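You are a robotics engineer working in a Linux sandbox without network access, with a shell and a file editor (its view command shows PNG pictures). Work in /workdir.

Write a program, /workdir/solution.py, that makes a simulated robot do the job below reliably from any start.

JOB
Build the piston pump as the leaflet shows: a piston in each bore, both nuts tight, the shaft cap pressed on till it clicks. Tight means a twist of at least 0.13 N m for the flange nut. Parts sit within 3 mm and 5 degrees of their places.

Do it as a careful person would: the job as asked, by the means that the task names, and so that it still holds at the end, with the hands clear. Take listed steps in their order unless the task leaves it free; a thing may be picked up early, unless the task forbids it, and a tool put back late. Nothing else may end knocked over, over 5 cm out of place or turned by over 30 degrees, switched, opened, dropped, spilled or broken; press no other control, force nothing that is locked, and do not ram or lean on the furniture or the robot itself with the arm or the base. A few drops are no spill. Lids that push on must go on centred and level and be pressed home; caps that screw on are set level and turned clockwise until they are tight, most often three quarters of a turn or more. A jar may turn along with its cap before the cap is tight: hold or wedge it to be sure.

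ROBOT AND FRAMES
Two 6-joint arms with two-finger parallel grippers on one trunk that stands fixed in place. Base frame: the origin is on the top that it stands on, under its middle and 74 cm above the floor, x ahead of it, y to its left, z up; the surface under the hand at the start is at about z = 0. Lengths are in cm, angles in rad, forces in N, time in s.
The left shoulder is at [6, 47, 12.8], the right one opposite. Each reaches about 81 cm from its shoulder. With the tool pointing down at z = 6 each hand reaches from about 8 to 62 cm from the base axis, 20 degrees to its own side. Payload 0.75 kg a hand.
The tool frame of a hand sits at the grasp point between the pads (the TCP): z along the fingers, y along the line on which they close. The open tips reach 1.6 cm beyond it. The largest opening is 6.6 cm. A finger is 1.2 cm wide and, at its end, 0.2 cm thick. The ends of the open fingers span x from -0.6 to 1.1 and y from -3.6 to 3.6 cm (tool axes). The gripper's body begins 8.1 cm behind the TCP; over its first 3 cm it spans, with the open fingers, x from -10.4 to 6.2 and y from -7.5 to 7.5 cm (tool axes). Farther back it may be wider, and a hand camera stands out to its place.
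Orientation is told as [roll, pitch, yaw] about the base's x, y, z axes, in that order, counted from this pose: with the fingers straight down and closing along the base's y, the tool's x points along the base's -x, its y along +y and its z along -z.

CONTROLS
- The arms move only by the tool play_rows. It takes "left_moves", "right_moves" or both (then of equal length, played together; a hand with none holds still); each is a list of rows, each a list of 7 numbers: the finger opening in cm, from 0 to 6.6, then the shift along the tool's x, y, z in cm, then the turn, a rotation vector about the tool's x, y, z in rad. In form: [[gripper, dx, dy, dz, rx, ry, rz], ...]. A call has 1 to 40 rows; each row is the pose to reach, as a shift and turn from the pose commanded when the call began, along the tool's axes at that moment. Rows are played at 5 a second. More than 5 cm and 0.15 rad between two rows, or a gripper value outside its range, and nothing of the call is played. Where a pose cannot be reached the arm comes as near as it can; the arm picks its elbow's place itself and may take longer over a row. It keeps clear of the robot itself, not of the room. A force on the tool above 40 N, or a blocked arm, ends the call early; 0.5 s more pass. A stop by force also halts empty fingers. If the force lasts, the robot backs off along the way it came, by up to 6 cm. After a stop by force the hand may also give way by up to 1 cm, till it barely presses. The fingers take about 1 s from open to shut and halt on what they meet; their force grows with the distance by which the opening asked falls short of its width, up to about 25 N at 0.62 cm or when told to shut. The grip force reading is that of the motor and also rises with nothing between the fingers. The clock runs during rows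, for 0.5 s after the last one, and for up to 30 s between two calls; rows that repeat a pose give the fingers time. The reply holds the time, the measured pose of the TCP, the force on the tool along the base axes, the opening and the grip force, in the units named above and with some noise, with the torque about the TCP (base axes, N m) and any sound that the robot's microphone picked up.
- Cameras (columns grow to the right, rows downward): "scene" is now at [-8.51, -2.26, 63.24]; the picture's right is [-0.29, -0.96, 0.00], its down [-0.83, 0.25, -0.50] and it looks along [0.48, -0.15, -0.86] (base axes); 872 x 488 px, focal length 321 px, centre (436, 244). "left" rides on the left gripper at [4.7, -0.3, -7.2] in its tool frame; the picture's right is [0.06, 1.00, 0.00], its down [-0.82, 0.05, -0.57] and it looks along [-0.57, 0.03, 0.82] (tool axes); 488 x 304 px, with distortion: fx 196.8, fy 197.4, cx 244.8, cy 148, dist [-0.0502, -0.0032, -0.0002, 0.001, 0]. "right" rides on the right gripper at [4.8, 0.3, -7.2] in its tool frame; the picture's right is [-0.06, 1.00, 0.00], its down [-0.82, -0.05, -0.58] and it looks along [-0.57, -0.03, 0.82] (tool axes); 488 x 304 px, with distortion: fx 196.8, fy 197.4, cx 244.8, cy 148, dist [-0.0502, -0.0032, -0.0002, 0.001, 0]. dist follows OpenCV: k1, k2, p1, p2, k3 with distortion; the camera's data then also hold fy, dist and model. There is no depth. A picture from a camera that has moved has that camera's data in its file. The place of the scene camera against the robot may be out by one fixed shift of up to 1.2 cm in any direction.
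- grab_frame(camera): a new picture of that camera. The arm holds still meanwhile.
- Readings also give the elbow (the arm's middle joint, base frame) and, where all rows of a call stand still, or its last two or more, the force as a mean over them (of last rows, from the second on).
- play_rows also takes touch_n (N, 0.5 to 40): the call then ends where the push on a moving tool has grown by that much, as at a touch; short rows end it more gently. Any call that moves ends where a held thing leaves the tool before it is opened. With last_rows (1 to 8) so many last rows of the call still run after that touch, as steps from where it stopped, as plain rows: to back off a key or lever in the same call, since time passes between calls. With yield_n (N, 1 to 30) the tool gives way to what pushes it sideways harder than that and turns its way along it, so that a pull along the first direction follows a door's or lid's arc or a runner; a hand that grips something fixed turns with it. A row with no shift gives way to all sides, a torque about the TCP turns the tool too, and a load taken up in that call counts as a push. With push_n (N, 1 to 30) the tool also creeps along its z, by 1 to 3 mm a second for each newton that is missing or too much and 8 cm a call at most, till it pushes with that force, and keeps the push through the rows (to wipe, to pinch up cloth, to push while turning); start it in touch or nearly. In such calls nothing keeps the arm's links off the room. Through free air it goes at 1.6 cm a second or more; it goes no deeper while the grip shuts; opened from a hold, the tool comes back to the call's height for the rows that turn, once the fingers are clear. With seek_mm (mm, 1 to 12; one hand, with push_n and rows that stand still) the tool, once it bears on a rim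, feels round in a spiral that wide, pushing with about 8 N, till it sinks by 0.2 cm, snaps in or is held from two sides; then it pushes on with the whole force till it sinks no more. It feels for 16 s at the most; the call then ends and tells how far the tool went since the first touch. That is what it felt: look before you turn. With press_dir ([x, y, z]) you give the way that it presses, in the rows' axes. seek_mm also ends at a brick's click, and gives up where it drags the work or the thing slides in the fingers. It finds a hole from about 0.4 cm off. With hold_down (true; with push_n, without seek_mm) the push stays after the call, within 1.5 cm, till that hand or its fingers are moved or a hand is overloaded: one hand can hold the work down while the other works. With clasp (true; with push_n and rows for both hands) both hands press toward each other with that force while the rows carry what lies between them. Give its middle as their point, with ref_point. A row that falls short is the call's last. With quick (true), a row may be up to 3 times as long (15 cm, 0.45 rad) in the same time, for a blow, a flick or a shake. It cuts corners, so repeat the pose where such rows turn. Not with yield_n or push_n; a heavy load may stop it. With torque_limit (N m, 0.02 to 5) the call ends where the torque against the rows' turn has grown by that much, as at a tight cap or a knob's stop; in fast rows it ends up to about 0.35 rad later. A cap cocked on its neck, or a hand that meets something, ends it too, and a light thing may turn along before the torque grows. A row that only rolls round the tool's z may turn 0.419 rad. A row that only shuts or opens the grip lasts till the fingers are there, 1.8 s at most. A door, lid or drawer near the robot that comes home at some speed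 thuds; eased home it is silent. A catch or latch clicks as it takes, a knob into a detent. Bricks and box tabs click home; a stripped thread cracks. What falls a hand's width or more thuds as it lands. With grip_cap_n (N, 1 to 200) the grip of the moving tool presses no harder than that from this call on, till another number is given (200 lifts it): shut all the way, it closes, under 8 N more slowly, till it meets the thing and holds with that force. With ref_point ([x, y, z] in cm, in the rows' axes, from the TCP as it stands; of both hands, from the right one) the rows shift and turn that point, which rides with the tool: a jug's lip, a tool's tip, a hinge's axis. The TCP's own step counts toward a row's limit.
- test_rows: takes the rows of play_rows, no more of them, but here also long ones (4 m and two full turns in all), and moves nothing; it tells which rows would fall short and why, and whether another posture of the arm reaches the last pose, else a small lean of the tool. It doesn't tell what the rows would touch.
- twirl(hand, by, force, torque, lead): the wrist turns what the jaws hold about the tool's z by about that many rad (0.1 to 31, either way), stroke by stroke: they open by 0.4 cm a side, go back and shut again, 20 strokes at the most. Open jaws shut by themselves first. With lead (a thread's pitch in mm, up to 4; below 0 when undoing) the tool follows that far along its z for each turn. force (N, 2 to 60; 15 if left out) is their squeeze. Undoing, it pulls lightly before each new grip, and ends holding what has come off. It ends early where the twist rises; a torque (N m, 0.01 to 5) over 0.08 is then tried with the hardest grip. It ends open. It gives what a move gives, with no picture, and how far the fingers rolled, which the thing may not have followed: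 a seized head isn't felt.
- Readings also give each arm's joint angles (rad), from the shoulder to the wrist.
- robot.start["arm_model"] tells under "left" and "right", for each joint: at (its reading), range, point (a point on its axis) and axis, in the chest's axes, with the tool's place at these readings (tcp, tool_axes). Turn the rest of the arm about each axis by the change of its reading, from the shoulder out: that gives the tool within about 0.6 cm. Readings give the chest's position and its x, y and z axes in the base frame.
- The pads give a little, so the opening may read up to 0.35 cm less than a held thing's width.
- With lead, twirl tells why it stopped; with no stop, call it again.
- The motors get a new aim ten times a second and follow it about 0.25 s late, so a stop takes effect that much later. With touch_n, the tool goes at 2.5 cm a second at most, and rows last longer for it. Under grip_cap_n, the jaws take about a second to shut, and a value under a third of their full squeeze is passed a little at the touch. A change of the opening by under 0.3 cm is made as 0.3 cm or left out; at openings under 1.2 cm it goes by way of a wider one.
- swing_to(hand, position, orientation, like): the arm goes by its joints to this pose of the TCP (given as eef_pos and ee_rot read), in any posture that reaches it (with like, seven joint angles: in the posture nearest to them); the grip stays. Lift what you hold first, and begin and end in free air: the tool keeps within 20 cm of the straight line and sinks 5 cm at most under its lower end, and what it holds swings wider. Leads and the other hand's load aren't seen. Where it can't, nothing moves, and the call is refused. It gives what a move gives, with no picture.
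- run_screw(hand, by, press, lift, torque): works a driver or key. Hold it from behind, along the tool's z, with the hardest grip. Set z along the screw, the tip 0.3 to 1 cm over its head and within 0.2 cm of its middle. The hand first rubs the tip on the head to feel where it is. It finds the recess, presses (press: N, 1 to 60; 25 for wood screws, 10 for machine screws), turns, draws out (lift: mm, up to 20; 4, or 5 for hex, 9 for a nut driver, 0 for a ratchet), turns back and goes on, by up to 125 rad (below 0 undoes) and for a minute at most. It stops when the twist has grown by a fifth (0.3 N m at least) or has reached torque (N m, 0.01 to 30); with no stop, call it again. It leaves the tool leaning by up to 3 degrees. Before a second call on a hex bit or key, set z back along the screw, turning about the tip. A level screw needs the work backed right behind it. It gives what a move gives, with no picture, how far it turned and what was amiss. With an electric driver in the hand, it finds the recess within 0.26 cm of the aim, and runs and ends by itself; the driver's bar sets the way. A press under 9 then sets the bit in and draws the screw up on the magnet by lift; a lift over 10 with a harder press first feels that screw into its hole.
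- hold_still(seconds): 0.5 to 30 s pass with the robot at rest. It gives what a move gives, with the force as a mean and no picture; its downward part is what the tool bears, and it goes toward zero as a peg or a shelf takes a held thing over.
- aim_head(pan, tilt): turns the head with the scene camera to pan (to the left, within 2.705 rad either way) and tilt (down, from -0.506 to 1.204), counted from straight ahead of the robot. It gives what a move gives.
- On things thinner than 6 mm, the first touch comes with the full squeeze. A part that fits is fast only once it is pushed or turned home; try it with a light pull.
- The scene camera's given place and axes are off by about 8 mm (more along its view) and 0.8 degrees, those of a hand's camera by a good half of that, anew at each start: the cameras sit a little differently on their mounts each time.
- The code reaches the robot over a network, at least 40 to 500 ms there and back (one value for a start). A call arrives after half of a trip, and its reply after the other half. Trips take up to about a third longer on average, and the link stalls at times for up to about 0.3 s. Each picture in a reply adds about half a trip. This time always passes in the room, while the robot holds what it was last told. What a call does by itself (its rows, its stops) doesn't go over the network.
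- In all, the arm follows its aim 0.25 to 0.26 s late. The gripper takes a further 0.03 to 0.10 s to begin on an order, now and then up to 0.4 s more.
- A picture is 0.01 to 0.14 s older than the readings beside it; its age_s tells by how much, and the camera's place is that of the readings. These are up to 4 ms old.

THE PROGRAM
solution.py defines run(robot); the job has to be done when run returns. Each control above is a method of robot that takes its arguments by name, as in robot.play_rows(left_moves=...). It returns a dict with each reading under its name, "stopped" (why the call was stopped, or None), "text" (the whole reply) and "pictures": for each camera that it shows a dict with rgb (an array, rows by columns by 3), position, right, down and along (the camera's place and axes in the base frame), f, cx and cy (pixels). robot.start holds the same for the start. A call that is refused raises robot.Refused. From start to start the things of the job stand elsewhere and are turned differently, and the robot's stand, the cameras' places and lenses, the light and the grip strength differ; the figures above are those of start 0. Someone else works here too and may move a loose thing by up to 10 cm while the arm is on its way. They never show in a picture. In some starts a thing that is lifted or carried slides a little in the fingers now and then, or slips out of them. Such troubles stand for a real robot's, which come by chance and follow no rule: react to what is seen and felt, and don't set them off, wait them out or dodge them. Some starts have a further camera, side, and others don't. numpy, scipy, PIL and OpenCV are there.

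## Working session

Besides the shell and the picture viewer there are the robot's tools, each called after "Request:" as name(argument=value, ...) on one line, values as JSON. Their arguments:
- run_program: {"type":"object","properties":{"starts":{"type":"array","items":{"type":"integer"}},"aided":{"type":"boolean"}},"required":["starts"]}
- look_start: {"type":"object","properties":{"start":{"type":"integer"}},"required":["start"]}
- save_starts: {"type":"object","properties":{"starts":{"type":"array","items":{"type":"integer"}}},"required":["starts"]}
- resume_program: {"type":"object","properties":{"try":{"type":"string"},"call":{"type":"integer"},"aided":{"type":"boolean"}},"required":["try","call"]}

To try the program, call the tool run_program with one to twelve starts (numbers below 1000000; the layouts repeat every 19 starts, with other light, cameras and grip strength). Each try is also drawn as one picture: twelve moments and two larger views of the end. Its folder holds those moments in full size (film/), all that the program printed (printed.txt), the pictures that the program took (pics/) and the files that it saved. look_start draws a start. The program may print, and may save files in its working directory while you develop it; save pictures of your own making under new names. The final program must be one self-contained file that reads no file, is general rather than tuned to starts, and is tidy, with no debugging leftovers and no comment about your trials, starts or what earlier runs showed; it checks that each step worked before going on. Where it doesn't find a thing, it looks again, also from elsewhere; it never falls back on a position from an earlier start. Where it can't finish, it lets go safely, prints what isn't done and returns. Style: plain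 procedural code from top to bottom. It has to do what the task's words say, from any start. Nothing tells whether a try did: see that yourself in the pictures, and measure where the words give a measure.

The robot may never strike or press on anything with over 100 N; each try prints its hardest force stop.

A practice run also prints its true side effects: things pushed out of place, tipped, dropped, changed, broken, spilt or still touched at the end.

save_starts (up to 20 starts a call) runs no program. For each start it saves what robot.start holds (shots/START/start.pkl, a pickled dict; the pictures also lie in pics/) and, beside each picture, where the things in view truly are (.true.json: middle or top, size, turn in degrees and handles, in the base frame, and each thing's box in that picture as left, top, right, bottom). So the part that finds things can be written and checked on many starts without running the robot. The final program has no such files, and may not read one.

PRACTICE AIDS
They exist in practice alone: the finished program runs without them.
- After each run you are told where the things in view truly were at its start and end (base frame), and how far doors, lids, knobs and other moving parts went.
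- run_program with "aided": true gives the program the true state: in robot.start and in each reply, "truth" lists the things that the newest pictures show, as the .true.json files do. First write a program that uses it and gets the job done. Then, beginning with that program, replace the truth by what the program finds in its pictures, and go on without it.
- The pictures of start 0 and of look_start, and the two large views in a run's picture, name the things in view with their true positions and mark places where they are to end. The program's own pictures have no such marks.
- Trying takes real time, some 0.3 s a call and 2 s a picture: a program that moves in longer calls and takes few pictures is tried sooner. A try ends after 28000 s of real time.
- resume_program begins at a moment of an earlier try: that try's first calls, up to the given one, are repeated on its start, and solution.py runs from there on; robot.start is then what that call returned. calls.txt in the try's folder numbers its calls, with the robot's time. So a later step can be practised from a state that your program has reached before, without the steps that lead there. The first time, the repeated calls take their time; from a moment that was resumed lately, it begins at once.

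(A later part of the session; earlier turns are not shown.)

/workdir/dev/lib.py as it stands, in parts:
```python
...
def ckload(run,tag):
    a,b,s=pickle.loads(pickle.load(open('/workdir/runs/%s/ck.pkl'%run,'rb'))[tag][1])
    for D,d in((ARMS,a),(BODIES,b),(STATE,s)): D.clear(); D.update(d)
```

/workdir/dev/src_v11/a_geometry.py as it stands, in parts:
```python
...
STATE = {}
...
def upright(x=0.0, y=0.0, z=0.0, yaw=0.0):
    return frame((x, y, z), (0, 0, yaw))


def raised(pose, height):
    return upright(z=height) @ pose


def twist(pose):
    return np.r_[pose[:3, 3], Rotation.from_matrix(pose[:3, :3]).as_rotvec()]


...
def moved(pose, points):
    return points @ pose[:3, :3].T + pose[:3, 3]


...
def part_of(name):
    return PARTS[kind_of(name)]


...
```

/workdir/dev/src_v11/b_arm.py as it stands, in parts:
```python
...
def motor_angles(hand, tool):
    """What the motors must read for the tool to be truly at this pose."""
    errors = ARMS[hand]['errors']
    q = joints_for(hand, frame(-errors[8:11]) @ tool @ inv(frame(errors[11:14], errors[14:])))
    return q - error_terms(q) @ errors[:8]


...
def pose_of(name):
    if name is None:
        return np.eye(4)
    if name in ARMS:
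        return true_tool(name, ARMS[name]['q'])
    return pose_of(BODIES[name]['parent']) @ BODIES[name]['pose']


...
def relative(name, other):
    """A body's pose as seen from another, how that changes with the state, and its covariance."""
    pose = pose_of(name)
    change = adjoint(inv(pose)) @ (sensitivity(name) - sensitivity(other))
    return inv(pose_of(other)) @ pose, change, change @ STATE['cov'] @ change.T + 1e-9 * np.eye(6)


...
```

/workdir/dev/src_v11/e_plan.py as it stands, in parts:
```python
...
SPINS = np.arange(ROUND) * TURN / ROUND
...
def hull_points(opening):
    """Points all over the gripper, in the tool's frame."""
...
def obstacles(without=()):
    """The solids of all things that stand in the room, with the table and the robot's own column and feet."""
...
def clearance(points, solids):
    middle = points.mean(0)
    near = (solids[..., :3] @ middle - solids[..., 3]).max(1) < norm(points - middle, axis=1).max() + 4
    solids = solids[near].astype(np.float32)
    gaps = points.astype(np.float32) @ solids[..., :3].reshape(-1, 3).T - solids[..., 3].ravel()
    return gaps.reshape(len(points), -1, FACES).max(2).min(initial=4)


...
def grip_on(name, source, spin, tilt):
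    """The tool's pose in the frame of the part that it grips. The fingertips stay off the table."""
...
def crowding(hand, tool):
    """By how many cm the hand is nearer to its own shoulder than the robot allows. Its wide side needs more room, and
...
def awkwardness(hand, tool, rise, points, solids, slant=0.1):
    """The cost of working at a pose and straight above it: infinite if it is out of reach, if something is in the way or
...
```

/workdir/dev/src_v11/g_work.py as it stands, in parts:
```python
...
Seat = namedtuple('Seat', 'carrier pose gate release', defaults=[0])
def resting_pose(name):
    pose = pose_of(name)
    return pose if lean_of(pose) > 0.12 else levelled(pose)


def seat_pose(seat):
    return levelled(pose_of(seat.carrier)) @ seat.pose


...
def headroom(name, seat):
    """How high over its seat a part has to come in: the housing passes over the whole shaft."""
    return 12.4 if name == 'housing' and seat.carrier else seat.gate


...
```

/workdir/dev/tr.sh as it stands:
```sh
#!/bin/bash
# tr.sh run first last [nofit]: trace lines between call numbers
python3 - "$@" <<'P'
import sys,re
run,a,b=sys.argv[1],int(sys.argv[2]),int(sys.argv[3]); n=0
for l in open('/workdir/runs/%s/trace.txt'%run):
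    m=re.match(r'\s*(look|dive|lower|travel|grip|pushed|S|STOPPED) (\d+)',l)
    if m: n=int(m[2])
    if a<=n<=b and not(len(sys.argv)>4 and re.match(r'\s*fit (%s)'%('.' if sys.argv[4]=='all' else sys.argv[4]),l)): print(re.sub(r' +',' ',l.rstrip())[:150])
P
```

View /tmp/a.jpg

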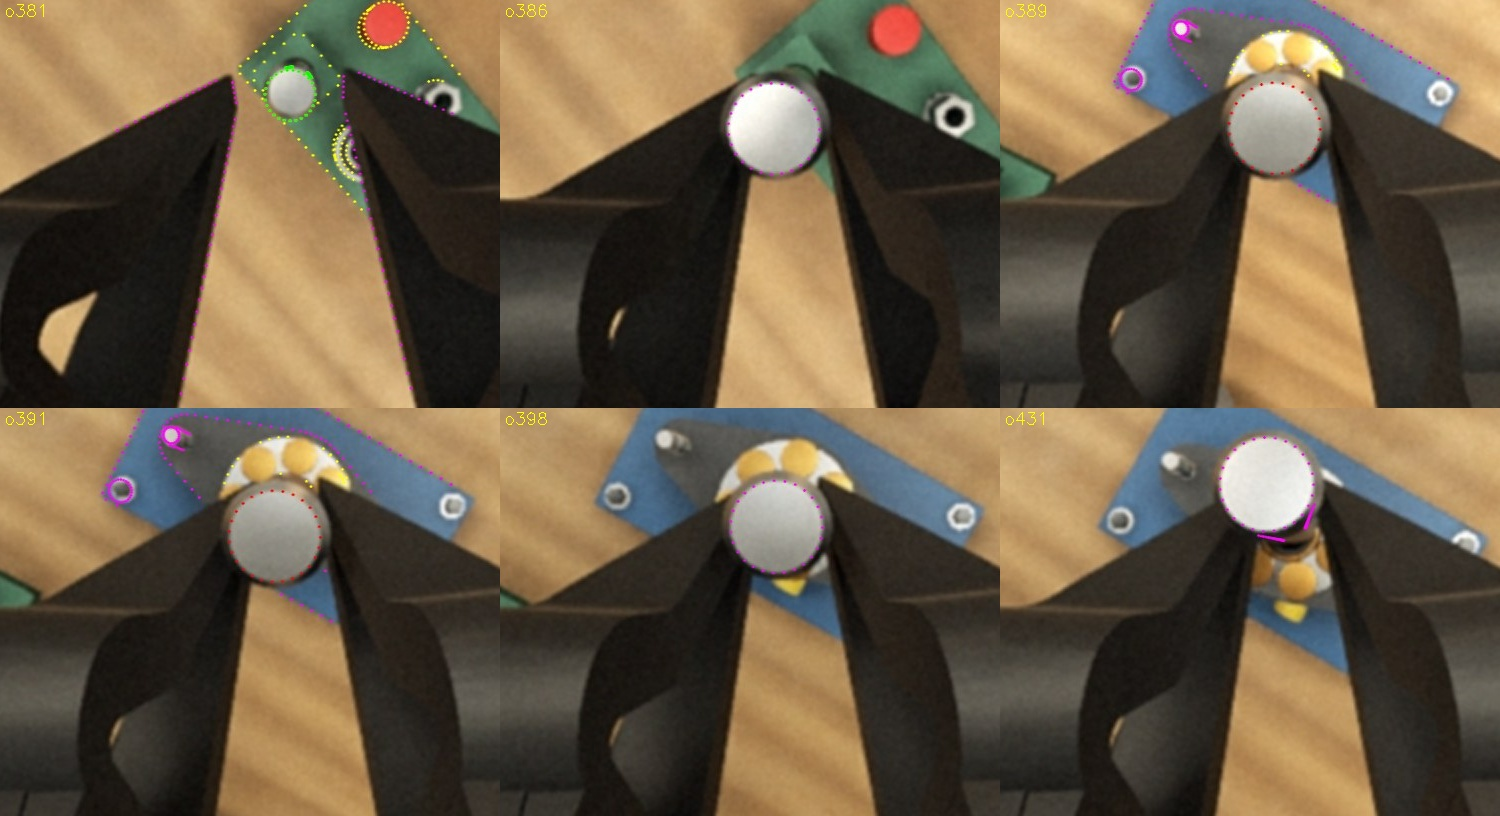

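```bash
cd /workdir/dev; cat > g20.py <<'E'
from lib import *
ckload('066_start46','s9'); STATE.setdefault('shunned',[])
name='shaft'; seat=Seat('barrel', upright(z=1.0), 4.4, 0.1); source=resting_pose(name)
part, goal, rise = part_of(name), raised(seat_pose(seat), seat.release), headroom(name, seat) - seat.release + 2.6
solids, points = obstacles([name]), hull_points(part.opening)
lift = max(4, part.height - part.pinch + 3.3)
for tilt in (0.3,0.15,0,-0.15,-0.3,-0.45):
    hand='right'
    grips = [grip_on(name, source, spin, tilt) for spin in SPINS]
    t=np.array([awkwardness(hand, source @ g, lift, points, solids) for g in grips]); p=np.array([awkwardness(hand, goal @ g, rise, points, solids) for g in grips])
    k=t.argmin(); tool=source@grips[k]
    print(tilt,'take',t.min(),'put',p.min(),'crowd',crowding(hand,tool),'gap',min(clearance(moved(raised(tool,h),points),solids) for h in (0,lift)),clearance(moved(tool,points[points[:,2]<-2]),solids),motor_angles(hand,tool))
E
python3 g20.py; ./tr.sh 066_start63 520 700 all | grep -v '^ dive\|^ slide\|^ look' | cut -c1-140 | head -120
```

```text
0.3 take 0.9230047421396859 put 0.4878206531589675 crowd 0 gap 2.301052 2.301052 [ 1.143 -0.401  2.483 -0.213  1.278  2.393]
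0.15 take 0.09262029745522679 put inf crowd 0 gap 1.8979797 1.8979797 [ 0.977 -0.639  2.613 -0.077  1.06   0.681]
0 take 0.007511063346290512 put inf crowd 0 gap 2.4970646 2.4970646 [ 0.884 -0.529  2.542  0.023  1.139 -0.056]
-0.15 take 0.004490904956085637 put inf crowd 0 gap 3.4385948 3.7219486 [ 0.895 -0.402  2.465  0.014  1.24  -0.041]
-0.3 take 0.002496604001875701 put 1.4996441876505409 crowd 0 gap 3.4034667 4.0 [ 0.902 -0.28   2.391  0.008  1.341 -0.031]
-0.45 take 0.0010954771070746416 put 0.8799464399813147 crowd 0 gap 3.3952036 4.0 [ 0.908 -0.161  2.322  0.003  1.441 -0.024]
 grip 525 0 -> width 5.71 force 24.5
 hold True [-0.39 0. -1.51 0.09 0.31 0.6 ]
PUT thrust plate barrel [0. 0. 5.85 0. 0. 2.39]
 travel 528 right [46.65 -9.63 20.9 ] miss [0.09 0.16 0.11] t 1017.5
 hold True [-0.4 0. -1.5 0.09 0.31 0.59]
 hold True [-0.4 -0. -1.5 0.09 0.31 0.59]
 lower 536 [46.8 -9.52 17.62] lag [1.9 0.2 3.7] [5.9, 5.8, 8.1]
 lower 537 [46.71 -9.58 17.48] lag [2. 0.5 5.6] [7.4, 5.9, 8.8]
 lower 538 [46.64 -9.69 17.47] lag [1.3 0.3 6.9] [2.0, 1.3, 10.6]
 pushed 538 left 5.42 [-0.4 -0. 54.2]
 hold True [-0.45 -0.01 -1.45 0.19 0.71 0.62]
 hold True [-0.45 -0.01 -1.45 0.18 0.68 0.62]
!! MISHAP thrust plate ['carry', 'put', 'insert'] [46.58 -9.85 17.71]
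== checkpoint mishap541 call 541 t 1038.1 cpu 94
 travel 542 right [ 47. -27. 6.29] miss [0. 0.26 0.09] t 1044.7
 lower 543 [ 46.87 -27.03 5.46] lag [-1.4 0.4 -0.4] [0.3, 0.5, 1.9]
 lower 544 [ 46.94 -27.04 4.66] lag [-1.8 0.1 -1.1] [-0.8, 0.7, 1.4]
 lower 545 [ 47. -27.04 3.82] lag [-1.8 -0.2 -1.3] [-0.9, 0.2, 1.7]
 lower 546 [ 47.04 -26.94 3.04] lag [-1.2 0.3 -0.8] [1.0, -0.1, 2.3]
 lower 547 [ 47.14 -27.04 2.3 ] lag [-0.3 -0.8 -0.4] [1.0, 1.0, 1.7]
 pushed 547 left 0.01 [ 1. -0.9 0.1]
 grip 548 6.6 -> width 6.61 force 0.0
 LOOK AT [ 47.34 -26.95 0. ] 24 0
 travel 550 right [ 39.24 -30.88 24. ] miss [ 0.09 -0.06 0. ] t 1059.0
 LOOK AT [ 47.09 -27.07 0.3 ] 8 0
 travel 552 right [ 44.39 -28.38 8.3 ] miss [-0.14 0.3 -0.15] t 1064.1
 LOOK AT [ 47.09 -27.07 0.3 ] 8 0.9
 travel 554 right [ 46.44 -30. 8.3 ] miss [-0.01 0.14 -0.09] t 1069.3
!! FOUND thrust plate None [ 47.31 -26.94 0.01 0. 0. 0.08]
TAKE thrust plate right tilt 0.15 [ 47.31 -26.94 0.01]
 travel 556 right [ 47.43 -26.84 14.17] miss [-0.05 0.12 -0.02] t 1073.9
 grip 562 0 -> width 5.68 force 24.7
 hold True [-0.43 0.01 -1.75 -0.05 0.17 -0.59]
PUT thrust plate barrel [0. 0. 5.85 0. 0. 1.65]
 travel 565 right [46.76 -9.48 21.14] miss [0.14 0.18 0.01] t 1092.9
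 hold True [-0.43 0. -1.75 -0.05 0.17 -0.59]
 hold True [-0.43 0. -1.75 -0.05 0.17 -0.59]
 lower 573 [46.77 -9.53 16.52] lag [ 0.5 -0.5 -4.1] [8.9, 9.9, 2.4]
 lower 574 [46.65 -9.47 15.5 ] lag [ 0.4 0.4 -3.2] [9.3, 8.6, 1.8]
 lower 575 [46.7 -9.59 14.6 ] lag [-0.1 -0.6 -2. ] [8.7, 8.5, 0.4]
 lower 576 [46.7 -9.54 13.95] lag [ 0. -0.4 0.4] [8.0, 7.5, 1.4]
 lower 577 [46.64 -9.52 13.26] lag [-0.3 0. 0.1] [8.3, 7.5, -0.1]
 lower 578 [46.73 -9.52 12.71] lag [ 0.3 -0.4 1.5] [7.3, 7.4, 1.1]
 lower 579 [46.75 -9.56 12.31] lag [ 0.5 -1. 3. ] [4.4, 4.9, 8.7]
 pushed 579 left 0.01 [ 0.4 -0.7 0.1]
 hold True [-0.44 -0.01 -1.83 -0.04 0.16 -0.6 ]
 grip 581 6.6 -> width 6.61 force 0.0
 rests thrust plate [-0.03 -0.11 0.01 0.01 -0.02 0. ]
== checkpoint s11 call 584 t 1123.1 cpu 102
STEP 12 bearing
HAND OVER bearing
TAKE bearing left tilt 0.30 [62.98 19.73 1.16]
 travel 585 right [ 32. -47. 36.] miss [-0.07 -0.02 -0.09] t 1141.5
 travel 586 left [62.97 19.73 14.17] miss [-0.08 0.06 -0.21] t 1146.0
 grip 591 0 -> width 3.36 force 24.9
 hold True [-0.61 0. -2.01 0.32 0.16 2.23]
PUT bearing None [35. -3. 0. 0. 0. 1.2]
 travel 594 left [35. -3.02 5.1 ] miss [ 0.24 -0.04 -0.04] t 1162.4
 hold True [-0.61 -0. -2.01 0.32 0.16 2.23]
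 hold True [-0.61 -0.01 -2.01 0.32 0.16 2.23]
 hold True [-0.61 -0. -2.01 0.32 0.16 2.23]
 grip 601 4.5 -> width 4.45 force 0.0
 rests bearing [ 0.05 -0.06 -0. 0. 0. -0.01]
TAKE bearing right tilt 0.30 [35.07 -2.98 -0. ]
 travel 604 left [32. 47. 36.] miss [ 0.08 0.04 -0.12] t 1183.2
 travel 605 right [35.07 -2.99 14.17] miss [ 0.02 0.08 -0.16] t 1188.1
 grip 610 0 -> width 3.39 force 25.0
 hold True [-0.55 -0. -1.88 -0. 0.3 0. ]
PUT bearing barrel [0. 0. 6.4 0. 0. 1.94]
 travel 613 right [46.77 -9.77 21.31] miss [ 0.03 0.13 -0.04] t 1201.7
 hold True [-0.56 0. -1.87 -0. 0.31 0. ]
 hold True [-0.56 -0. -1.87 -0. 0.31 0. ]
 lower 620 [46.74 -9.58 17.86] lag [2.4 1. 5.5] [3.8, 4.6, 12.5]
 lower 621 [46.57 -9.78 17.84] lag [1.4 1.2 9.6] [7.4, 7.1, 6.5]
 lower 622 [46.7 -9.65 17.68] lag [ 3.5 1.3 13.8] [4.0, 5.1, 17.2]
 lower 623 [46.74 -9.72 17.56] lag [ 4.7 0.9 17.4] [3.6, 4.3, 19.7]
 lower 624 [46.64 -9.77 17.27] lag [ 4.7 0.9 18.6] [0.5, -0.3, 15.6]
 lower 625 [46.45 -9.84 17.03] lag [ 3. 1.4 18.5] [1.3, 1.0, 15.2]
 pushed 625 left -0.18 [-0.9 1. -1.8]
 hold True [-0.56 -0. -1.87 -0. 0.29 0. ]
 hold True [-0.54 -0. -1.87 0. 0.27 -0. ]
 hold False [-0.54 -0. -1.87 0. 0.27 -0. ]
 hold False [-0.54 -0. -1.87 0. 0.27 -0. ]
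!! MISHAP bearing ['carry', 'put', 'insert'] [46.46 -9.81 17.38]
== checkpoint mishap639 call 639 t 1248.7 cpu 121
 travel 640 right [35. -6. 6.1] miss [-0.35 -0.64 -1.45] t 1253.9
 lower 641 [35.17 -5.6 7.51] lag [4.6 1. 6.7] [2.9, 5.6, 12.1]
 pushed 641 left 5.42 [ 4.6 1. 54.2]
 grip 642 4.14 -> width 4.12 force 0.1
 LOOK AT [35.21 -5.54 0. ] 24 0
 travel 644 right [ 30.03 -12.89 24. ] miss [ 0.06 -0.07 0.11] t 1261.4
 LOOK AT [ 45.83 -34.21 1.73] 8 0
 travel 646 right [ 42.98 -35.13 9.73] miss [-0.07 0.18 -0.14] t 1268.5
 LOOK AT [36.84 -1.42 1.73] 8 0
 travel 648 right [35.16 -3.91 9.73] miss [ 0.09 0.05 -0.26] t 1274.6
 LOOK AT [38.31 -6.58 1.73] 8 0
 travel 650 right [36.44 -8.93 9.73] miss [-0.11 -0.18 -0.73] t 1279.2
 LOOK AT [38.31 -6.58 1.73] 8 0.9
 travel 652 right [38.31 -6.58 9.73] miss [-0.17 0.07 -0.76] t 1285.9
 LOOK AT [38.31 -6.58 1.73] 8 -0.9
 travel 654 right [35.31 -6.57 9.73] miss [ 0.04 -0.24 -0.6 ] t 1293.6
 LOOK AT [ 46.13 -31.02 2.93] 8 0
 travel 656 right [ 43.35 -32.13 10.93] miss [-0.04 -0.13 -0.09] t 1300.2
 LOOK AT [44.21 -5.54 0. ] 24 0
 travel 658 right [ 38.11 -12.15 24. ] miss [ 0.03 0.1 -0.15] t 1305.0
 LOOK AT [35.76 -4.25 5.73] 8 0
 travel 660 right [34.05 -6.71 13.73] miss [-0.04 0.04 0.07] t 1310.1
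 LOOK AT [29.68 -9.33 1.73] 8 0
 travel 662 right [29.68 -9.33 9.73] miss [-0.06 -0.06 -0.21] t 1314.1
 LOOK AT [29.68 -9.33 1.73] 8 0.9
 travel 664 right [ 30.67 -12.16 9.73] miss [-0.05 0.03 0.01] t 1320.0
!! FOUND bearing None [ 29.25 -10.09 3.28 1.91 -0.03 -2.46]
HAND OVER bearing
TAKE bearing right tilt 1.60 [ 29.25 -10.09 3.28]
 travel 666 right [ 29.31 -10.05 13.96] miss [ 0.05 -0.08 -0.19] t 1339.8
 grip 671 0 -> width 0.0 force 19.4
!! MISHAP bearing ['install', 'stand_up', 'take'] [ 29.25 -10.09 3.28]
== checkpoint mishap671 call 671 t 1348.0 cpu 159
 grip 672 1.2 -> width 1.2 force 0.0
 LOOK AT [ 29.25 -10.09 0. ] 24 0
```

```bash
cd /workdir/dev; ./tr.sh 066_start63 612 641 'right fingers|ev' | cut -c1-140; cd /workdir/runs/066_start63; ls o6[1-4]*
```

```text
 look 612 right
 fit bearing 0.64/0.99 [ 0.02 -0. -0. -0.01 0. 0. ]
 fit bearing 0.63/0.99 [ 0.02 -0. -0. -0. 0. 0. ]
 fit bearing 0.64/0.99 [ 0.03 0. -0.02 -0. -0.01 0. ]
 hold True [-0.55 -0. -1.88 -0. 0.3 0. ]
PUT bearing barrel [0. 0. 6.4 0. 0. 1.94]
 travel 613 right [46.77 -9.77 21.31] miss [ 0.03 0.13 -0.04] t 1201.7
 look 614 right
 fit base 0.63/0.37 [-0.07 0.01 -0. -0. 0. -0. ]
 fit retainer 0.81/0.05 [-0.03 0.07 0.04 -0. -0. -0.01]
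 fit shaft 0.73/0.57 [-0.05 0. 0. 0.01 0. -0. ]
 fit bearing 0.63/0.99 [-0.01 0. 0. 0. 0. -0. ]
 fit bearing 0.63/0.99 [-0.01 0. 0.01 0. 0. -0. ]
 fit bearing 0.63/0.99 [-0.02 0. 0.01 0. 0.01 -0. ]
 hold True [-0.56 0. -1.87 -0. 0.31 0. ]
 dive 615 [-0.3 -1.3 1.5] rot [3. 5. 0.] n 1 trim [ 1. 2. 2. 4. -2. 1.]
 look 616 right
 fit base 0.62/0.37 [-0.02 -0.01 0.03 0. 0. -0. ]
 fit retainer 0.58/0.11 [ 0. 0.03 0.01 -0. -0. 0. ]
 fit barrel 0.36/0.05 [-0. 0.04 -0.02 0. 0. -0. ]
 fit shaft 0.76/0.26 [-0.02 0.02 -0.01 0. 0. -0. ]
 fit bearing 0.62/0.99 [-0. -0. -0. 0. 0. -0.]
 fit bearing 0.61/0.99 [-0. -0. -0. -0. 0. 0.]
 fit bearing 0.61/0.99 [ 0.05 -0. -0.04 0. -0.03 -0.01]
 hold True [-0.56 -0. -1.87 -0. 0.31 0. ]
 dive 617 [-0.5 0.5 0.3] rot [-5. -3. 2.] n 2 trim [ 1. 3. -1. 2. -1. 1.]
 dive 618 [ 0.3 -0.3 -0.5] rot [2. 1. 0.] n 3 trim [ 1. 3. -0. 2. -0. 1.]
 dive 619 [2.1 0.7 3.9] rot [-9. 7. 1.] n 3 trim [ 1. 3. -0. 2. -0. 1.]
 lower 620 [46.74 -9.58 17.86] lag [2.4 1. 5.5] [3.8, 4.6, 12.5]
 lower 621 [46.57 -9.78 17.84] lag [1.4 1.2 9.6] [7.4, 7.1, 6.5]
 lower 622 [46.7 -9.65 17.68] lag [ 3.5 1.3 13.8] [4.0, 5.1, 17.2]
 lower 623 [46.74 -9.72 17.56] lag [ 4.7 0.9 17.4] [3.6, 4.3, 19.7]
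 lower 624 [46.64 -9.77 17.27] lag [ 4.7 0.9 18.6] [0.5, -0.3, 15.6]
 lower 625 [46.45 -9.84 17.03] lag [ 3. 1.4 18.5] [1.3, 1.0, 15.2]
 pushed 625 left -0.18 [-0.9 1. -1.8]
 look 626 right
 fit bearing 0.67/0.85 [ 0. -0. 0. 0. -0.02 -0. ]
 fit bearing 0.67/0.85 [ 0. -0. 0. 0. -0.02 -0. ]
 fit bearing 0.67/0.85 [ 0.01 -0.01 -0. 0. -0.02 -0. ]
 hold True [-0.56 -0. -1.87 -0. 0.29 0. ]
 slide 627 [ 46.37 -10. 19.18]
 look 628 right
 fit base 0.62/0.36 [-0.02 -0.01 0.01 -0. 0. -0. ]
 fit retainer 0.62/0.12 [-0.01 -0.02 0.01 0.01 0.01 -0. ]
 fit barrel 0.62/0.08 [ 0.04 0.1 -0. -0. -0.01 0. ]
 fit shaft 0.77/0.22 [-0.04 -0.04 0.01 0. 0. 0. ]
 fit bearing 0.64/1.00 [ 0.01 0. 0. 0. -0.02 -0. ]
 fit bearing 0.65/1.00 [ 0.01 0. 0. 0. -0.02 -0. ]
 fit bearing 0.64/1.00 [ 0.03 0. -0.01 0. -0.02 -0. ]
 hold True [-0.54 -0. -1.87 0. 0.27 -0. ]
 dive 629 [ 4.3 0.2 20.5] rot [-38. 35. 3.] n 4 trim [ 2. 11. 6. 1. 2. 1.]
 dive 630 [ 1.9 1.2 14.6] rot [-27. 26. 0.] n 5 trim [ 1. 18. 7. 1. 6. -0.]
 dive 631 [ 1.9 1.1 10. ] rot [-18. 18. -0.] n 6 trim [ 0. 23. 10. 1. 8. -1.]
 dive 632 [1.9 1. 9.1] rot [-15. 15. -0.] n 7 trim [-0. 26. 13. 1. 8. -1.]
 dive 633 [0.6 0.6 3.1] rot [-8. 6. -4.] n 8 trim [-0. 28. 13. -0. 10. 0.]
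 dive 634 [ 0.6 0.2 -4.9] rot [ 2. -7. 1.] n 9 trim [ 0. 25. 12. -2. 11. 0.]
 dive 635 [-0.7 0.2 -7. ] rot [ 9. -13. 1.] n 10 trim [ 0. 22. 11. -2. 10. -0.]
 dive 636 [ 0. 1. -4.9] rot [ 4. -7. 3.] n 10 trim [ 0. 22. 11. -2. 10. -0.]
 look 637 right
 fit bearing 0.07/0.89 [ 0.01 0.02 0.02 0. -0. -0. ]
 fit bearing 0.22/0.89 [-0.06 -0.08 2.45 -0.01 0.02 0. ]
 fit bearing 0.19/0.89 [-0.12 -0.04 0.98 -0.02 0.17 0.02]
 hold False [-0.54 -0. -1.87 0. 0.27 -0. ]
 slide 638 [46.43 -9.77 19.35]
 look 639 right
 fit base 0.62/0.36 [-0.02 0.01 -0.02 -0. 0. 0. ]
 fit retainer 0.50/0.16 [-0.07 0.07 0.04 -0. -0.01 -0.07]
 fit barrel 0.43/0.06 [ 0.04 -0.07 0.01 -0.01 -0. -0.01]
 fit shaft 0.75/0.24 [ 0.05 -0.04 0.01 0.01 0. -0. ]
 fit bearing 0.09/0.89 [ 0.19 0.02 0.12 0. -0.04 -0. ]
 fit bearing 0.17/0.89 [-0.04 0.05 0.86 -0. 0.03 0. ]
 fit bearing 0.20/0.89 [ 0.66 -0.04 0.38 -0.02 0.19 0.02]
 hold False [-0.54 -0. -1.87 0. 0.27 -0. ]
!! MISHAP bearing ['carry', 'put', 'insert'] [46.46 -9.81 17.38]
== checkpoint mishap639 call 639 t 1248.7 cpu 121
 travel 640 right [35. -6. 6.1] miss [-0.35 -0.64 -1.45] t 1253.9
 lower 641 [35.17 -5.6 7.51] lag [4.6 1. 6.7] [2.9, 5.6, 12.1]
 pushed 641 left 5.42 [ 4.6 1. 54.2]
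 fit LOSE bearing
o612.jpg
o614.jpg
o616.jpg
o626.jpg
o628.jpg
o637.jpg
o639.jpg
o645.jpg
o647.jpg
o649.jpg
```

```bash
cd /workdir/dev; grep -n 'checkpoint s14' /workdir/runs/066_start71/trace.txt; grep -n '^TAKE cap\|MISHAP\|FOUND\|^PUT cap' /workdir/runs/066_start71/trace.txt | tail -50 | cut -c1-130
```

```text
2390:== checkpoint s14 call 1000 t 1831.9 cpu 105
104:!! FOUND shaft rack None [ 22.3  -40.48   0.    -0.     0.    -0.97]
1352:!! MISHAP thrust plate ['lower', 'follow', 'send'] [29.03 -4.18 15.19]
1417:!! FOUND thrust plate None [26.2   9.91 -0.    0.   -0.    0.08]
1564:!! MISHAP bearing ['press_in', 'press', 'check_seats'] 
1631:!! FOUND bearing None [41.67 -3.64  0.01  0.   -0.01 -0.04]
1718:!! MISHAP bearing ['lower', 'follow', 'send'] [29.34 -4.49 14.81]
1743:!! FOUND bearing barrel [29.6  -4.06 14.63 -0.07  0.03  0.09]
1844:!! MISHAP bearing ['lower', 'follow', 'send'] [29.42 -4.45 15.17]
1868:!! FOUND bearing barrel [29.64 -4.09 14.58 -0.07  0.03  0.14]
2392:TAKE cap right tilt 0.00 [ 22.58 -45.81   1.2 ]
2416:PUT cap barrel [ 0.    0.   10.25  0.    0.   -0.3 ]
2568:!! MISHAP cap ['carry', 'put', 'insert'] [29.31 -4.65 17.11]
2622:!! FOUND cap None [19.79 -8.94 -0.01  0.    0.02  0.17]
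2623:TAKE cap right tilt 0.15 [19.79 -8.94 -0.01]
2642:PUT cap barrel [ 0.    0.   10.25  0.    0.   -0.75]
2794:!! MISHAP cap ['carry', 'put', 'insert'] [29.3  -4.33 17.52]
2841:!! FOUND cap None [ 43.47 -11.15  -0.07   0.02  -0.01  -0.05]
2842:TAKE cap right tilt 0.00 [ 43.47 -11.15  -0.07]
2861:PUT cap barrel [ 0.    0.   10.25  0.    0.    0.3 ]
3047:!! MISHAP cap ['carry', 'put', 'insert'] [29.21 -4.25 17.2 ]
3094:!! FOUND cap None [ 37.79 -15.32  -0.04   0.02  -0.01   0.03]
3095:TAKE cap right tilt 0.00 [ 37.79 -15.32  -0.04]
3114:PUT cap barrel [ 0.    0.   10.25  0.    0.   -0.45]
3288:!! MISHAP cap ['carry', 'put', 'insert'] [29.36 -4.14 17.22]
3336:!! FOUND cap None [ 37.76 -15.14  -0.     0.02  -0.02  -0.01]
3337:TAKE cap right tilt 0.00 [ 37.76 -15.14  -0.  ]
3356:PUT cap barrel [ 0.    0.   10.25  0.    0.    1.2 ]
3531:!! MISHAP cap ['carry', 'put', 'insert'] [29.4  -4.13 17.16]
3580:!! FOUND cap None [ 37.86 -15.12  -0.     0.02  -0.01   0.03]
3581:TAKE cap right tilt 0.00 [ 37.86 -15.12  -0.  ]
3600:PUT cap barrel [ 0.    0.   10.25  0.    0.    1.65]
3775:!! MISHAP cap ['carry', 'put', 'insert'] [29.42 -3.86 17.26]
3825:!! FOUND cap None [20.01  5.96 -0.03  0.03  0.   -0.  ]
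3826:TAKE cap right tilt 0.00 [20.01  5.96 -0.03]
3845:PUT cap barrel [ 0.    0.   10.25 -0.   -0.   -1.8 ]
4028:!! MISHAP cap ['carry', 'put', 'insert'] [29.35 -3.78 17.4 ]
4081:!! FOUND cap None [20.1   5.97  0.05  0.03  0.   -0.01]
4082:TAKE cap right tilt 0.00 [20.1   5.97  0.05]
4101:PUT cap barrel [ 0.    0.   10.25 -0.   -0.   -2.24]
4273:!! MISHAP cap ['carry', 'put', 'insert'] [29.4  -3.64 17.12]
4327:!! FOUND cap None [20.    6.14  0.03  0.02  0.01  0.12]
4328:TAKE cap right tilt 0.00 [20.    6.14  0.03]
4347:PUT cap barrel [ 0.    0.   10.25  0.    0.    1.35]
4515:!! MISHAP cap ['carry', 'put', 'insert'] [29.82 -4.5  17.5 ]
4566:!! FOUND cap None [ 17.94 -13.22  -0.     0.03  -0.    -0.09]
4567:TAKE cap right tilt 0.00 [ 17.94 -13.22  -0.  ]
4587:PUT cap barrel [ 0.    0.   10.25 -0.   -0.   -2.69]
4757:!! MISHAP cap ['carry', 'put', 'insert'] [29.32 -3.63 17.18]
```

```bash
cd /workdir/dev; sed -n 2416,2500p /workdir/runs/066_start71/trace.txt | sed 's/  */ /g' | cut -c1-130; cat /workdir/runs/066_start71/printed.txt | tail -5 | cut -c1-200; ls /workdir/runs/066_start71 | grep -v '^o'
```

```text
PUT cap barrel [ 0. 0. 10.25 0. 0. -0.3 ]
 travel 1011 right [29.41 -4.41 21.61] miss [ 0.23 0.2 -0.16] t 1856.5
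 look 1012 right
 fit base 0.85/0.05 [-0.08 0.02 -0.04 0. 0. -0. ]
 fit shaft 0.71/0.25 [ 0.03 0.07 0.07 -0. 0.01 0.01]
 fit housing 0.57/0.52 [-0.17 0.02 -0.02 -0. 0.01 -0. ]
 fit cap 0.76/0.90 [-0.01 -0. 0.02 -0. 0.01 -0. ]
 fit cap 0.77/0.90 [-0.02 -0.01 0.03 0. 0.01 -0. ]
 fit cap 0.75/0.90 [-0.02 -0.01 0.03 0. 0.01 -0.01]
 hold True [-0.34 -0.05 -2.26 -0.02 0.05 -1.05]
 dive 1013 [-0.7 0.6 2.3] rot [-5. 5. -3.] n 1 trim [-2. 10. -9. 2. 6. 1.]
 look 1014 right
 fit base 0.85/0.05 [-0. -0.06 0.03 -0. 0. -0. ]
 fit housing 0.63/0.51 [-0.02 -0. -0.09 -0. 0. 0. ]
 fit cap 0.77/0.90 [-0.01 -0.01 0. -0. 0. -0. ]
 fit cap 0.77/0.90 [-0.01 -0.01 0.01 -0. 0.01 -0. ]
 fit cap 0.76/0.90 [-0.01 -0.01 -0. -0. 0.01 -0.01]
 hold True [-0.35 -0.05 -2.26 -0.02 0.05 -1.05]
 dive 1015 [-0.2 0.1 -0. ] rot [ 1. -0. 2.] n 2 trim [ -2. 11. -10. 2. 7. 0.]
 dive 1016 [ 0.6 -0.1 -0.1] rot [-0. 2. 0.] n 2 trim [ -2. 11. -10. 2. 7. 0.]
 lower 1017 [29.43 -4.28 17.6 ] lag [ 0.8 -0.1 3. ] [4.6, 6.1, 2.6]
 lower 1018 [29.38 -4.3 17.18] lag [0.9 0.1 2.7] [5.8, 9.7, 6.0]
 pushed 1018 left -0.12 [ 0.4 0.2 -1.2]
 look 1019 right
 fit cap 0.75/0.90 [-0. -0. -0.01 -0. 0. 0. ]
 fit cap 0.75/0.90 [-0. -0. -0.01 -0. 0. -0. ]
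 fit cap 0.74/0.90 [-0.01 -0. 0.01 -0. 0. -0.02]
 hold True [-0.35 -0.05 -2.27 -0.02 0.05 -1.05]
 slide 1020 [29.35 -4.38 19.88]
 look 1021 right
 fit base 0.87/0.04 [-0.01 -0.01 0.07 0. -0. 0. ]
 fit housing 0.66/0.51 [-0.03 -0.02 -0.06 0. 0. 0. ]
 fit cap 0.77/0.90 [-0. 0. 0.02 0.01 -0. -0. ]
 fit cap 0.77/0.90 [-0. 0. 0.02 0.01 -0. -0. ]
 fit cap 0.79/0.90 [-0.01 0.01 0.01 0.01 -0. 0.03]
 hold True [-0.35 -0.04 -2.25 -0.01 0.05 -1.05]
 dive 1022 [1.2 0.2 0.3] rot [-2. 2. -2.] n 3 trim [-3. 10. -9. 2. 7. 1.]
 dive 1023 [ 0.2 0.2 -0.6] rot [ 1. 1. -3.] n 4 trim [-3. 10. -9. 3. 7. 2.]
 dive 1024 [0.6 0.2 3.5] rot [-9. 4. -2.] n 4 trim [-3. 10. -9. 3. 7. 2.]
 lower 1025 [29.35 -4.33 17.37] lag [ 0.9 0.4 -1.6] [-0.2, -0.7, 2.2]
 lower 1026 [29.36 -4.4 17.15] lag [ 0.8 0.1 -1.3] [5.4, 9.8, 2.5]
 pushed 1026 left -0.13 [ 0.3 -0.1 -1.3]
 look 1027 right
 fit cap 0.77/0.90 [-0.01 -0.01 -0. -0. 0. -0. ]
 fit cap 0.76/0.90 [-0.01 -0.01 -0. -0. 0.01 -0. ]
 fit cap 0.80/0.90 [-0. -0. -0.01 -0. -0. 0.05]
 hold True [-0.36 -0.04 -2.25 -0.01 0.05 -1.05]
 slide 1028 [29.32 -4.51 19.68]
 look 1029 right
 fit base 0.88/0.05 [-0.01 -0.01 0.04 -0. 0. 0. ]
 fit housing 0.65/0.51 [ 0.01 -0.01 -0.05 0. 0. 0. ]
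 fit cap 0.73/0.90 [ 0. 0.01 -0.01 0.01 -0. -0. ]
 fit cap 0.73/0.90 [ 0.01 0.01 -0.01 0.01 -0. -0. ]
 fit cap 0.76/0.90 [ 0.02 0.02 -0.02 0.01 -0.01 0.03]
 hold True [-0.35 -0.04 -2.26 -0.01 0.05 -1.06]
 dive 1030 [ 0.3 -0.9 0.3] rot [-1. 1. 2.] n 5 trim [-2. 10. -8. 3. 8. 1.]
 dive 1031 [ 0.2 -0.3 -0.5] rot [ 0. -0. 1.] n 6 trim [-2. 9. -8. 3. 8. 1.]
 dive 1032 [-0. -0.3 -0.1] rot [-1. 0. 1.] n 6 trim [-2. 9. -8. 3. 8. 1.]
 lower 1033 [29.46 -4.24 17.59] lag [ 0.2 -0.2 3.1] [2.7, 3.9, 1.8]
 lower 1034 [29.41 -4.26 17.18] lag [-0.1 -0. 2.8] [2.8, 3.8, 3.1]
 pushed 1034 left -0.11 [-0.2 0.1 -1.1]
 look 1035 right
 fit cap 0.76/0.90 [-0.01 -0.01 0.01 -0. 0. -0. ]
 fit cap 0.74/0.90 [-0.01 -0.01 0.02 -0. 0.01 -0. ]
 fit cap 0.76/0.90 [-0.01 -0. -0. -0.01 0. -0.02]
 hold True [-0.36 -0.03 -2.25 -0.01 0.05 -1.06]
 slide 1036 [29.33 -4.36 19.33]
 look 1037 right
 fit base 0.90/0.05 [ 0.02 -0.04 0. -0. -0. -0. ]
 fit housing 0.62/0.50 [ 0.01 -0.02 -0.05 0. 0. 0. ]
 fit cap 0.81/0.90 [ 0.01 0. 0. 0. 0. -0. ]
 fit cap 0.81/0.90 [ 0.01 0. -0. 0. 0. -0. ]
 fit cap 0.81/0.90 [ 0.02 0.01 -0.02 -0. -0.01 -0.02]
 hold True [-0.35 -0.04 -2.25 -0.01 0.05 -1.06]
 dive 1038 [-0.7 -0.4 -0.1] rot [-0. 1. -5.] n 7 trim [ -2. 11. -11. 3. 9. 3.]
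 dive 1039 [-0. 0.4 -0.1] rot [-0. -2. -0.] n 8 trim [ -2. 11. -11. 2. 9. 3.]
 dive 1040 [ 0.3 -0.4 -0.2] rot [-1. 0. -1.] n 8 trim [ -2. 11. -11. 2. 9. 3.]
 lower 1041 [29.38 -4.27 17.26] lag [ 0.6 -0.7 -0.2] [5.6, 8.3, 2.5]
 pushed 1041 left -0.02 [ 0.6 -0.7 -0.2]
 look 1042 right
 fit cap 0.74/0.90 [-0.01 -0.01 0.01 -0.01 -0.01 0. ]
 fit cap 0.74/0.90 [-0. -0.01 0. -0. -0.01 0. ]
 fit cap 0.76/0.90 [-0.01 -0.01 0. -0.01 -0.01 0. ]
 hold True [-0.36 -0.03 -2.24 -0.02 0.05 -1.05]
 slide 1043 [29.33 -4.37 19.83]
1873 MISHAP cap ['carry', 'put', 'insert'] [29.82 -4.5  17.5 ]
1888 FOUND cap None [ 17.94 -13.22  -0.     0.03  -0.    -0.09]
1974 MISHAP cap ['carry', 'put', 'insert'] [29.32 -3.63 17.18]
1987 FAIL cap Stuck('the cap does not stay in place') [('press_in', 2023), ('install', 1959)]
1988 END OK
calls.txt
ck.pkl
film
film.png
log.pkl
pics
printed.txt
solution.py
trace.txt
```

```bash
cd /workdir/dev; cat > g21.py <<'E'
from lib import *
import os
for run in sorted(glob.glob('/workdir/runs/066_*')):
    run=os.path.basename(run)
    for tag in ('s10','s11','s14'):
        try: ckload(run,tag)
        except KeyError: continue
        b=relative('barrel','base')[0]; s=relative('shaft','barrel')[0]; s2=relative('shaft','base')[0]
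        print(run,tag,'barrel',twist(b)[:3],'axis',b[:2,2],'| shaft top in barrel',moved(s,np.array([0,0,10.8])),'in base',moved(s2,np.array([0,0,10.8]))[:2], 'base lean',pose_of('base')[:2,2])
E
python3 g21.py; cat /tmp/redo.log
```

```text
066_start39 s10 barrel [-0.067  0.024  4.559] axis [ 0.019 -0.009] | shaft top in barrel [-0.   0.  11.8] in base [ 0.153 -0.079] base lean [0.001 0.001]
066_start39 s11 barrel [-0.064  0.02   4.559] axis [ 0.013 -0.006] | shaft top in barrel [ 0.012 -0.201 11.739] in base [0.272 0.024] base lean [0.    0.001]
066_start39 s14 barrel [-0.03   0.021  4.569] axis [ 0.01  -0.005] | shaft top in barrel [-0.086 -0.182 11.858] in base [ 0.284 -0.064] base lean [-0.  0.]
066_start43 s10 barrel [-0.013 -0.06   4.619] axis [0.019 0.011] | shaft top in barrel [-0.  -0.  11.8] in base [0.207 0.065] base lean [0.001 0.001]
066_start43 s11 barrel [-0.007 -0.067  4.615] axis [0.012 0.011] | shaft top in barrel [ 0.008 -0.016 11.792] in base [0.136 0.076] base lean [0.001 0.001]
066_start43 s14 barrel [-0.028 -0.033  4.616] axis [0.028 0.002] | shaft top in barrel [ 0.015  0.049 11.801] in base [ 0.271 -0.046] base lean [0.001 0.001]
066_start53 s10 barrel [ 0.042 -0.03   4.573] axis [-0.007  0.003] | shaft top in barrel [ 0.  -0.  11.8] in base [-0.04   0.001] base lean [ 0. -0.]
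066_start53 s11 barrel [0.025 0.013 4.579] axis [ 0.006 -0.003] | shaft top in barrel [-0.014  0.127 11.83 ] in base [-0.02  -0.071] base lean [ 0. -0.]
066_start53 s14 barrel [-0.018 -0.007  4.575] axis [0.006 0.   ] | shaft top in barrel [ 0.021  0.071 11.79 ] in base [-0.025 -0.003] base lean [-0. -0.]
066_start54 s10 barrel [ 0.022 -0.024  4.594] axis [-0.021 -0.004] | shaft top in barrel [ 0.  -0.  11.8] in base [-0.22  -0.069] base lean [0. 0.]
066_start54 s11 barrel [0.004 0.039 4.596] axis [-0.008  0.006] | shaft top in barrel [ 0.016 -0.261 11.817] in base [0.163 0.155] base lean [0. 0.]
066_start54 s14 barrel [0.064 0.035 4.589] axis [-0.011  0.001] | shaft top in barrel [-0.018 -0.084 11.789] in base [0.016 0.033] base lean [-0.     0.001]
066_start55 s10 barrel [0.026 0.006 4.59 ] axis [-0.007  0.015] | shaft top in barrel [-0.   0.  11.8] in base [-0.052  0.185] base lean [-0.001 -0.   ]
066_start55 s11 barrel [-0.028 -0.013  4.593] axis [0.001 0.008] | shaft top in barrel [-0.164 -0.216 11.822] in base [0.215 0.214] base lean [-0.001 -0.   ]
066_start55 s14 barrel [0.05  0.036 4.588] axis [-0.015 -0.01 ] | shaft top in barrel [-0.128 -0.121 11.803] in base [ 0.036 -0.012] base lean [-0.001 -0.   ]
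066_start56 s10 barrel [0.003 0.067 4.629] axis [-0.005 -0.024] | shaft top in barrel [ 0.  -0.  11.8] in base [-0.061 -0.211] base lean [0. 0.]
066_start56 s11 barrel [0.01  0.091 4.62 ] axis [-0.011 -0.022] | shaft top in barrel [-0.024  0.022 11.747] in base [-0.097 -0.152] base lean [0. 0.]
066_start56 s14 barrel [ 0.021 -0.051  4.627] axis [-0.034  0.002] | shaft top in barrel [-0.018  0.136 11.804] in base [-0.249 -0.038] base lean [0.001 0.001]
066_start57 s10 barrel [-0.073  0.012  4.632] axis [0.013 0.013] | shaft top in barrel [ 0.   0.  11.8] in base [0.081 0.171] base lean [-0.     0.001]
066_start57 s11 barrel [ 0.03  -0.03   4.637] axis [ 0.007 -0.001] | shaft top in barrel [-0.102 -0.076 11.799] in base [ 0.218 -0.116] base lean [-0.     0.001]
066_start57 s14 barrel [ 0.07  -0.066  4.642] axis [0.015 0.005] | shaft top in barrel [ 0.075 -0.004 11.855] in base [0.233 0.069] base lean [-0.001  0.001]
066_start61 s10 barrel [-0.039  0.013  4.645] axis [0.044 0.018] | shaft top in barrel [-0.   0.  11.8] in base [0.485 0.227] base lean [ 0.002 -0.   ]
066_start61 s11 barrel [-0.045 -0.017  4.651] axis [0.023 0.019] | shaft top in barrel [-0.028 -0.26  11.781] in base [0.021 0.04 ] base lean [ 0.002 -0.   ]
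066_start61 s14 barrel [-0.035 -0.002  4.654] axis [0.013 0.013] | shaft top in barrel [ 0.199  0.077 11.813] in base [0.322 0.07 ] base lean [ 0.002 -0.   ]
066_start63 s10 barrel [ 0.008 -0.036  4.527] axis [ 0.011 -0.004] | shaft top in barrel [-0.  -0.  11.8] in base [ 0.136 -0.078] base lean [0.002 0.   ]
066_start63 s11 barrel [ 0.057 -0.012  4.534] axis [ 0.006 -0.013] | shaft top in barrel [ 0.218 -0.236 11.884] in base [-0.162 -0.026] base lean [0.002 0.   ]
066_start68 s10 barrel [ 0.059 -0.093  4.575] axis [-0.016  0.005] | shaft top in barrel [-0.   0.  11.8] in base [-0.135 -0.035] base lean [0.001 0.001]
066_start68 s11 barrel [0.116 0.004 4.581] axis [-0.017 -0.005] | shaft top in barrel [ 0.05  0.23 11.85] in base [-0.318 -0.069] base lean [0.001 0.   ]
066_start68 s14 barrel [ 0.036 -0.043  4.576] axis [0.004 0.   ] | shaft top in barrel [ 0.021  0.004 11.777] in base [ 0.072 -0.019] base lean [0.    0.001]
066_start71 s10 barrel [-0.023  0.027  4.511] axis [-0.024 -0.009] | shaft top in barrel [ 0.   0.  11.8] in base [-0.303 -0.084] base lean [0.001 0.   ]
066_start71 s11 barrel [ 0.119 -0.024  4.52 ] axis [-0.045  0.027] | shaft top in barrel [-0.201 -0.27  11.759] in base [-0.1    0.165] base lean [ 0. -0.]
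066_start71 s14 barrel [0.12  0.068 4.52 ] axis [-0.057  0.019] | shaft top in barrel [-0.459 -0.484 11.783] in base [0.045 0.007] base lean [ 0.001 -0.   ]
Stopped, because the shaft is out of reach. Not done: shaft, thrust plate, bearing, housing, nuts, cap
066_start46 [460] 461 128
```

```bash
cd /workdir/dev; ./tr.sh 066_start46 440 470 'right fingers|left fingers|base|barrel|retainer' | cut -c1-140 | tail -75
```

```text
 travel 450 left [26.33 7.6 24.8 ] miss [-0.09 0.09 0.02] t 715.3
 look 451 left
 fit ev 285
 fit shaft 0.22/0.73 [-0.07 0. -0. -0.01 -0.01 -0.02]
 fit shaft 0.21/0.77 [-0.15 -0.04 -0.36 -0.04 0.02 -0.2 ]
 fit shaft 0.22/0.82 [ 0.01 0.1 -1.01 -0.02 -0.04 -0.17]
 fit shaft 0.22/0.87 [-0.03 0.05 -0.66 -0.01 -0.03 0.01]
 fit shaft 0.12/0.90 [-0.1 -0.03 0.14 -0.01 0.03 0.01]
 fit shaft 0.31/0.95 [-0.11 0.43 0.11 -0.25 -0.07 -0.04]
 onseat shaft False
 LOOK AT [27.71 4.93 16.4 ] 8.4 0.8
 travel 452 left [24.84 5.8 24.8 ] miss [ 0.1 -0.3 -0.11] t 718.5
 look 453 left
 fit ev 243
 fit shaft 0.20/0.72 [-0.06 -0.1 0. 0.02 -0.02 0.15]
 fit shaft 0.18/0.76 [-0.11 -0.07 -0.37 0.01 -0.04 -0.04]
 fit shaft 0.17/0.81 [-0.12 0.02 -0.72 -0.05 -0.03 -0.1 ]
 fit shaft 0.15/0.86 [-0.07 0. -0.59 -0.05 -0. 0.11]
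 fit shaft 0.13/0.90 [ 0.02 0.05 -0.14 -0.02 0.01 -0.06]
 fit shaft 0.30/0.95 [-0.22 0.09 0.07 -0.21 -0.2 0.17]
 onseat shaft False
 LOOK AT [27.65 4.86 0. ] 24 0
 travel 454 left [23.53 12.86 24. ] miss [-0.1 0.06 0.11] t 721.6
 look 455 left
 fit plate rack 0.43/0.87 [-0.19 0. 0.01 0. -0. 0.01]
 fit housing 0.71/1.00 [-0.08 0.1 -0.02 0. 0. -0. ]
 fit ev 332
 LOOK AT [37.17 23.79 2.15] 8 0
 travel 456 left [34.77 25.58 10.15] miss [ 0.07 0.21 -0.2 ] t 730.5
 look 457 left
 fit plate rack 0.39/0.94 [-0.16 0.04 -0. -0. 0. 0.01]
 fit plate rack 0.39/0.94 [-0.18 0.05 -0.01 -0. 0. 0.01]
 fit plate rack 0.42/0.94 [-0.18 0.05 -0.02 -0. 0. 0.01]
 fit LOSE plate rack
 fit plate rack 0.57/0.74 [ 1.99 0.15 -0. 0. 0. 0.01]
 fit plate rack 0.52/0.84 [ 0. 0.15 -0.01 0. 0. 0. ]
 fit plate rack 0.47/0.93 [-1.99 0.14 -0.01 0. 0. 0. ]
 fit plate rack 0.40/0.96 [ 1.9 -0.04 -0.14 -0. -0. 0.01]
 fit plate rack 0.43/0.93 [-0.06 -0.08 -0.09 -0. -0. 0.01]
 fit plate rack 0.39/0.91 [-2.12 -0.01 -0.2 -0. 0. 0.01]
 fit LOSE shaft
 fit ev 38
 fit shaft 0.27/1.00 [ 0.06 0.1 0.13 0.02 -0.01 -0. ]
 fit shaft 0.28/1.00 [-0.09 -0.17 -0.39 -0.02 0.01 0. ]
 fit shaft 0.57/1.00 [-0.11 -0.24 0.07 0.09 -0. -0. ]
 fit ev 61
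 fit shaft 0.26/1.00 [ 0.94 -0.45 -0.46 -0.02 -0.06 0.01]
 fit shaft 0.29/1.00 [-0.91 0.37 0.24 0.03 0.09 0. ]
 fit shaft 0.60/1.00 [-0.92 0.38 0.09 0.12 0.03 -0. ]
 fit ev 56
 fit shaft 0.60/1.00 [-0.32 0.02 0.49 0.09 -0.02 -0.01]
 fit ev 54
 fit shaft 0.60/1.00 [-0.26 0.38 1.72 0.02 0.04 0.22]
 fit ev 51
 fit shaft 0.64/0.91 [-1.25 -0.08 0.08 0.01 0.07 0.4 ]
 fit ev 47
 fit shaft 0.24/1.00 [-0.53 0.19 -0.16 0.04 0.08 0. ]
 fit shaft 0.61/1.00 [-0.58 0.28 -0.56 0.2 0.16 -0.09]
 fit ev 55
 fit shaft 0.63/1.00 [-0.13 0.48 -0.07 -0.06 0.15 -0. ]
 fit ev 57
 fit shaft 0.61/1.00 [ 0.07 -0.21 -0.22 0.14 0.06 0.04]
 fit ev 56
 LOOK AT [37.17 23.79 2.15] 8 0.9
 travel 458 left [34.27 23.02 10.15] miss [ 0.14 -0.08 -0.11] t 736.8
 look 459 left
 fit plate rack 0.36/0.67 [-0.15 0.02 -0.15 0. 0. 0. ]
 fit shaft 0.60/1.00 [ 0.22 -0.13 -0.06 -0.02 -0.02 -0.06]
 fit shaft 0.59/1.00 [ 0.16 -0.12 -0.44 -0.01 -0. 0.19]
!! FOUND shaft None [38.54 29.67 1.3 1.26 1.16 -1.3 ]
!! FAIL shaft Stuck('the shaft is out of reach') [('press_in', 2023), ('install', 1954), ('stand_up', 1902), ('easiest', 1126)]
== checkpoint fail call 459 t 736.8 cpu 63
 travel 460 left [32. 47. 36.] miss [-0.09 -0.13 0.06] t 740.9
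!! END OK
== checkpoint end call 460 t 740.9 cpu 63
```

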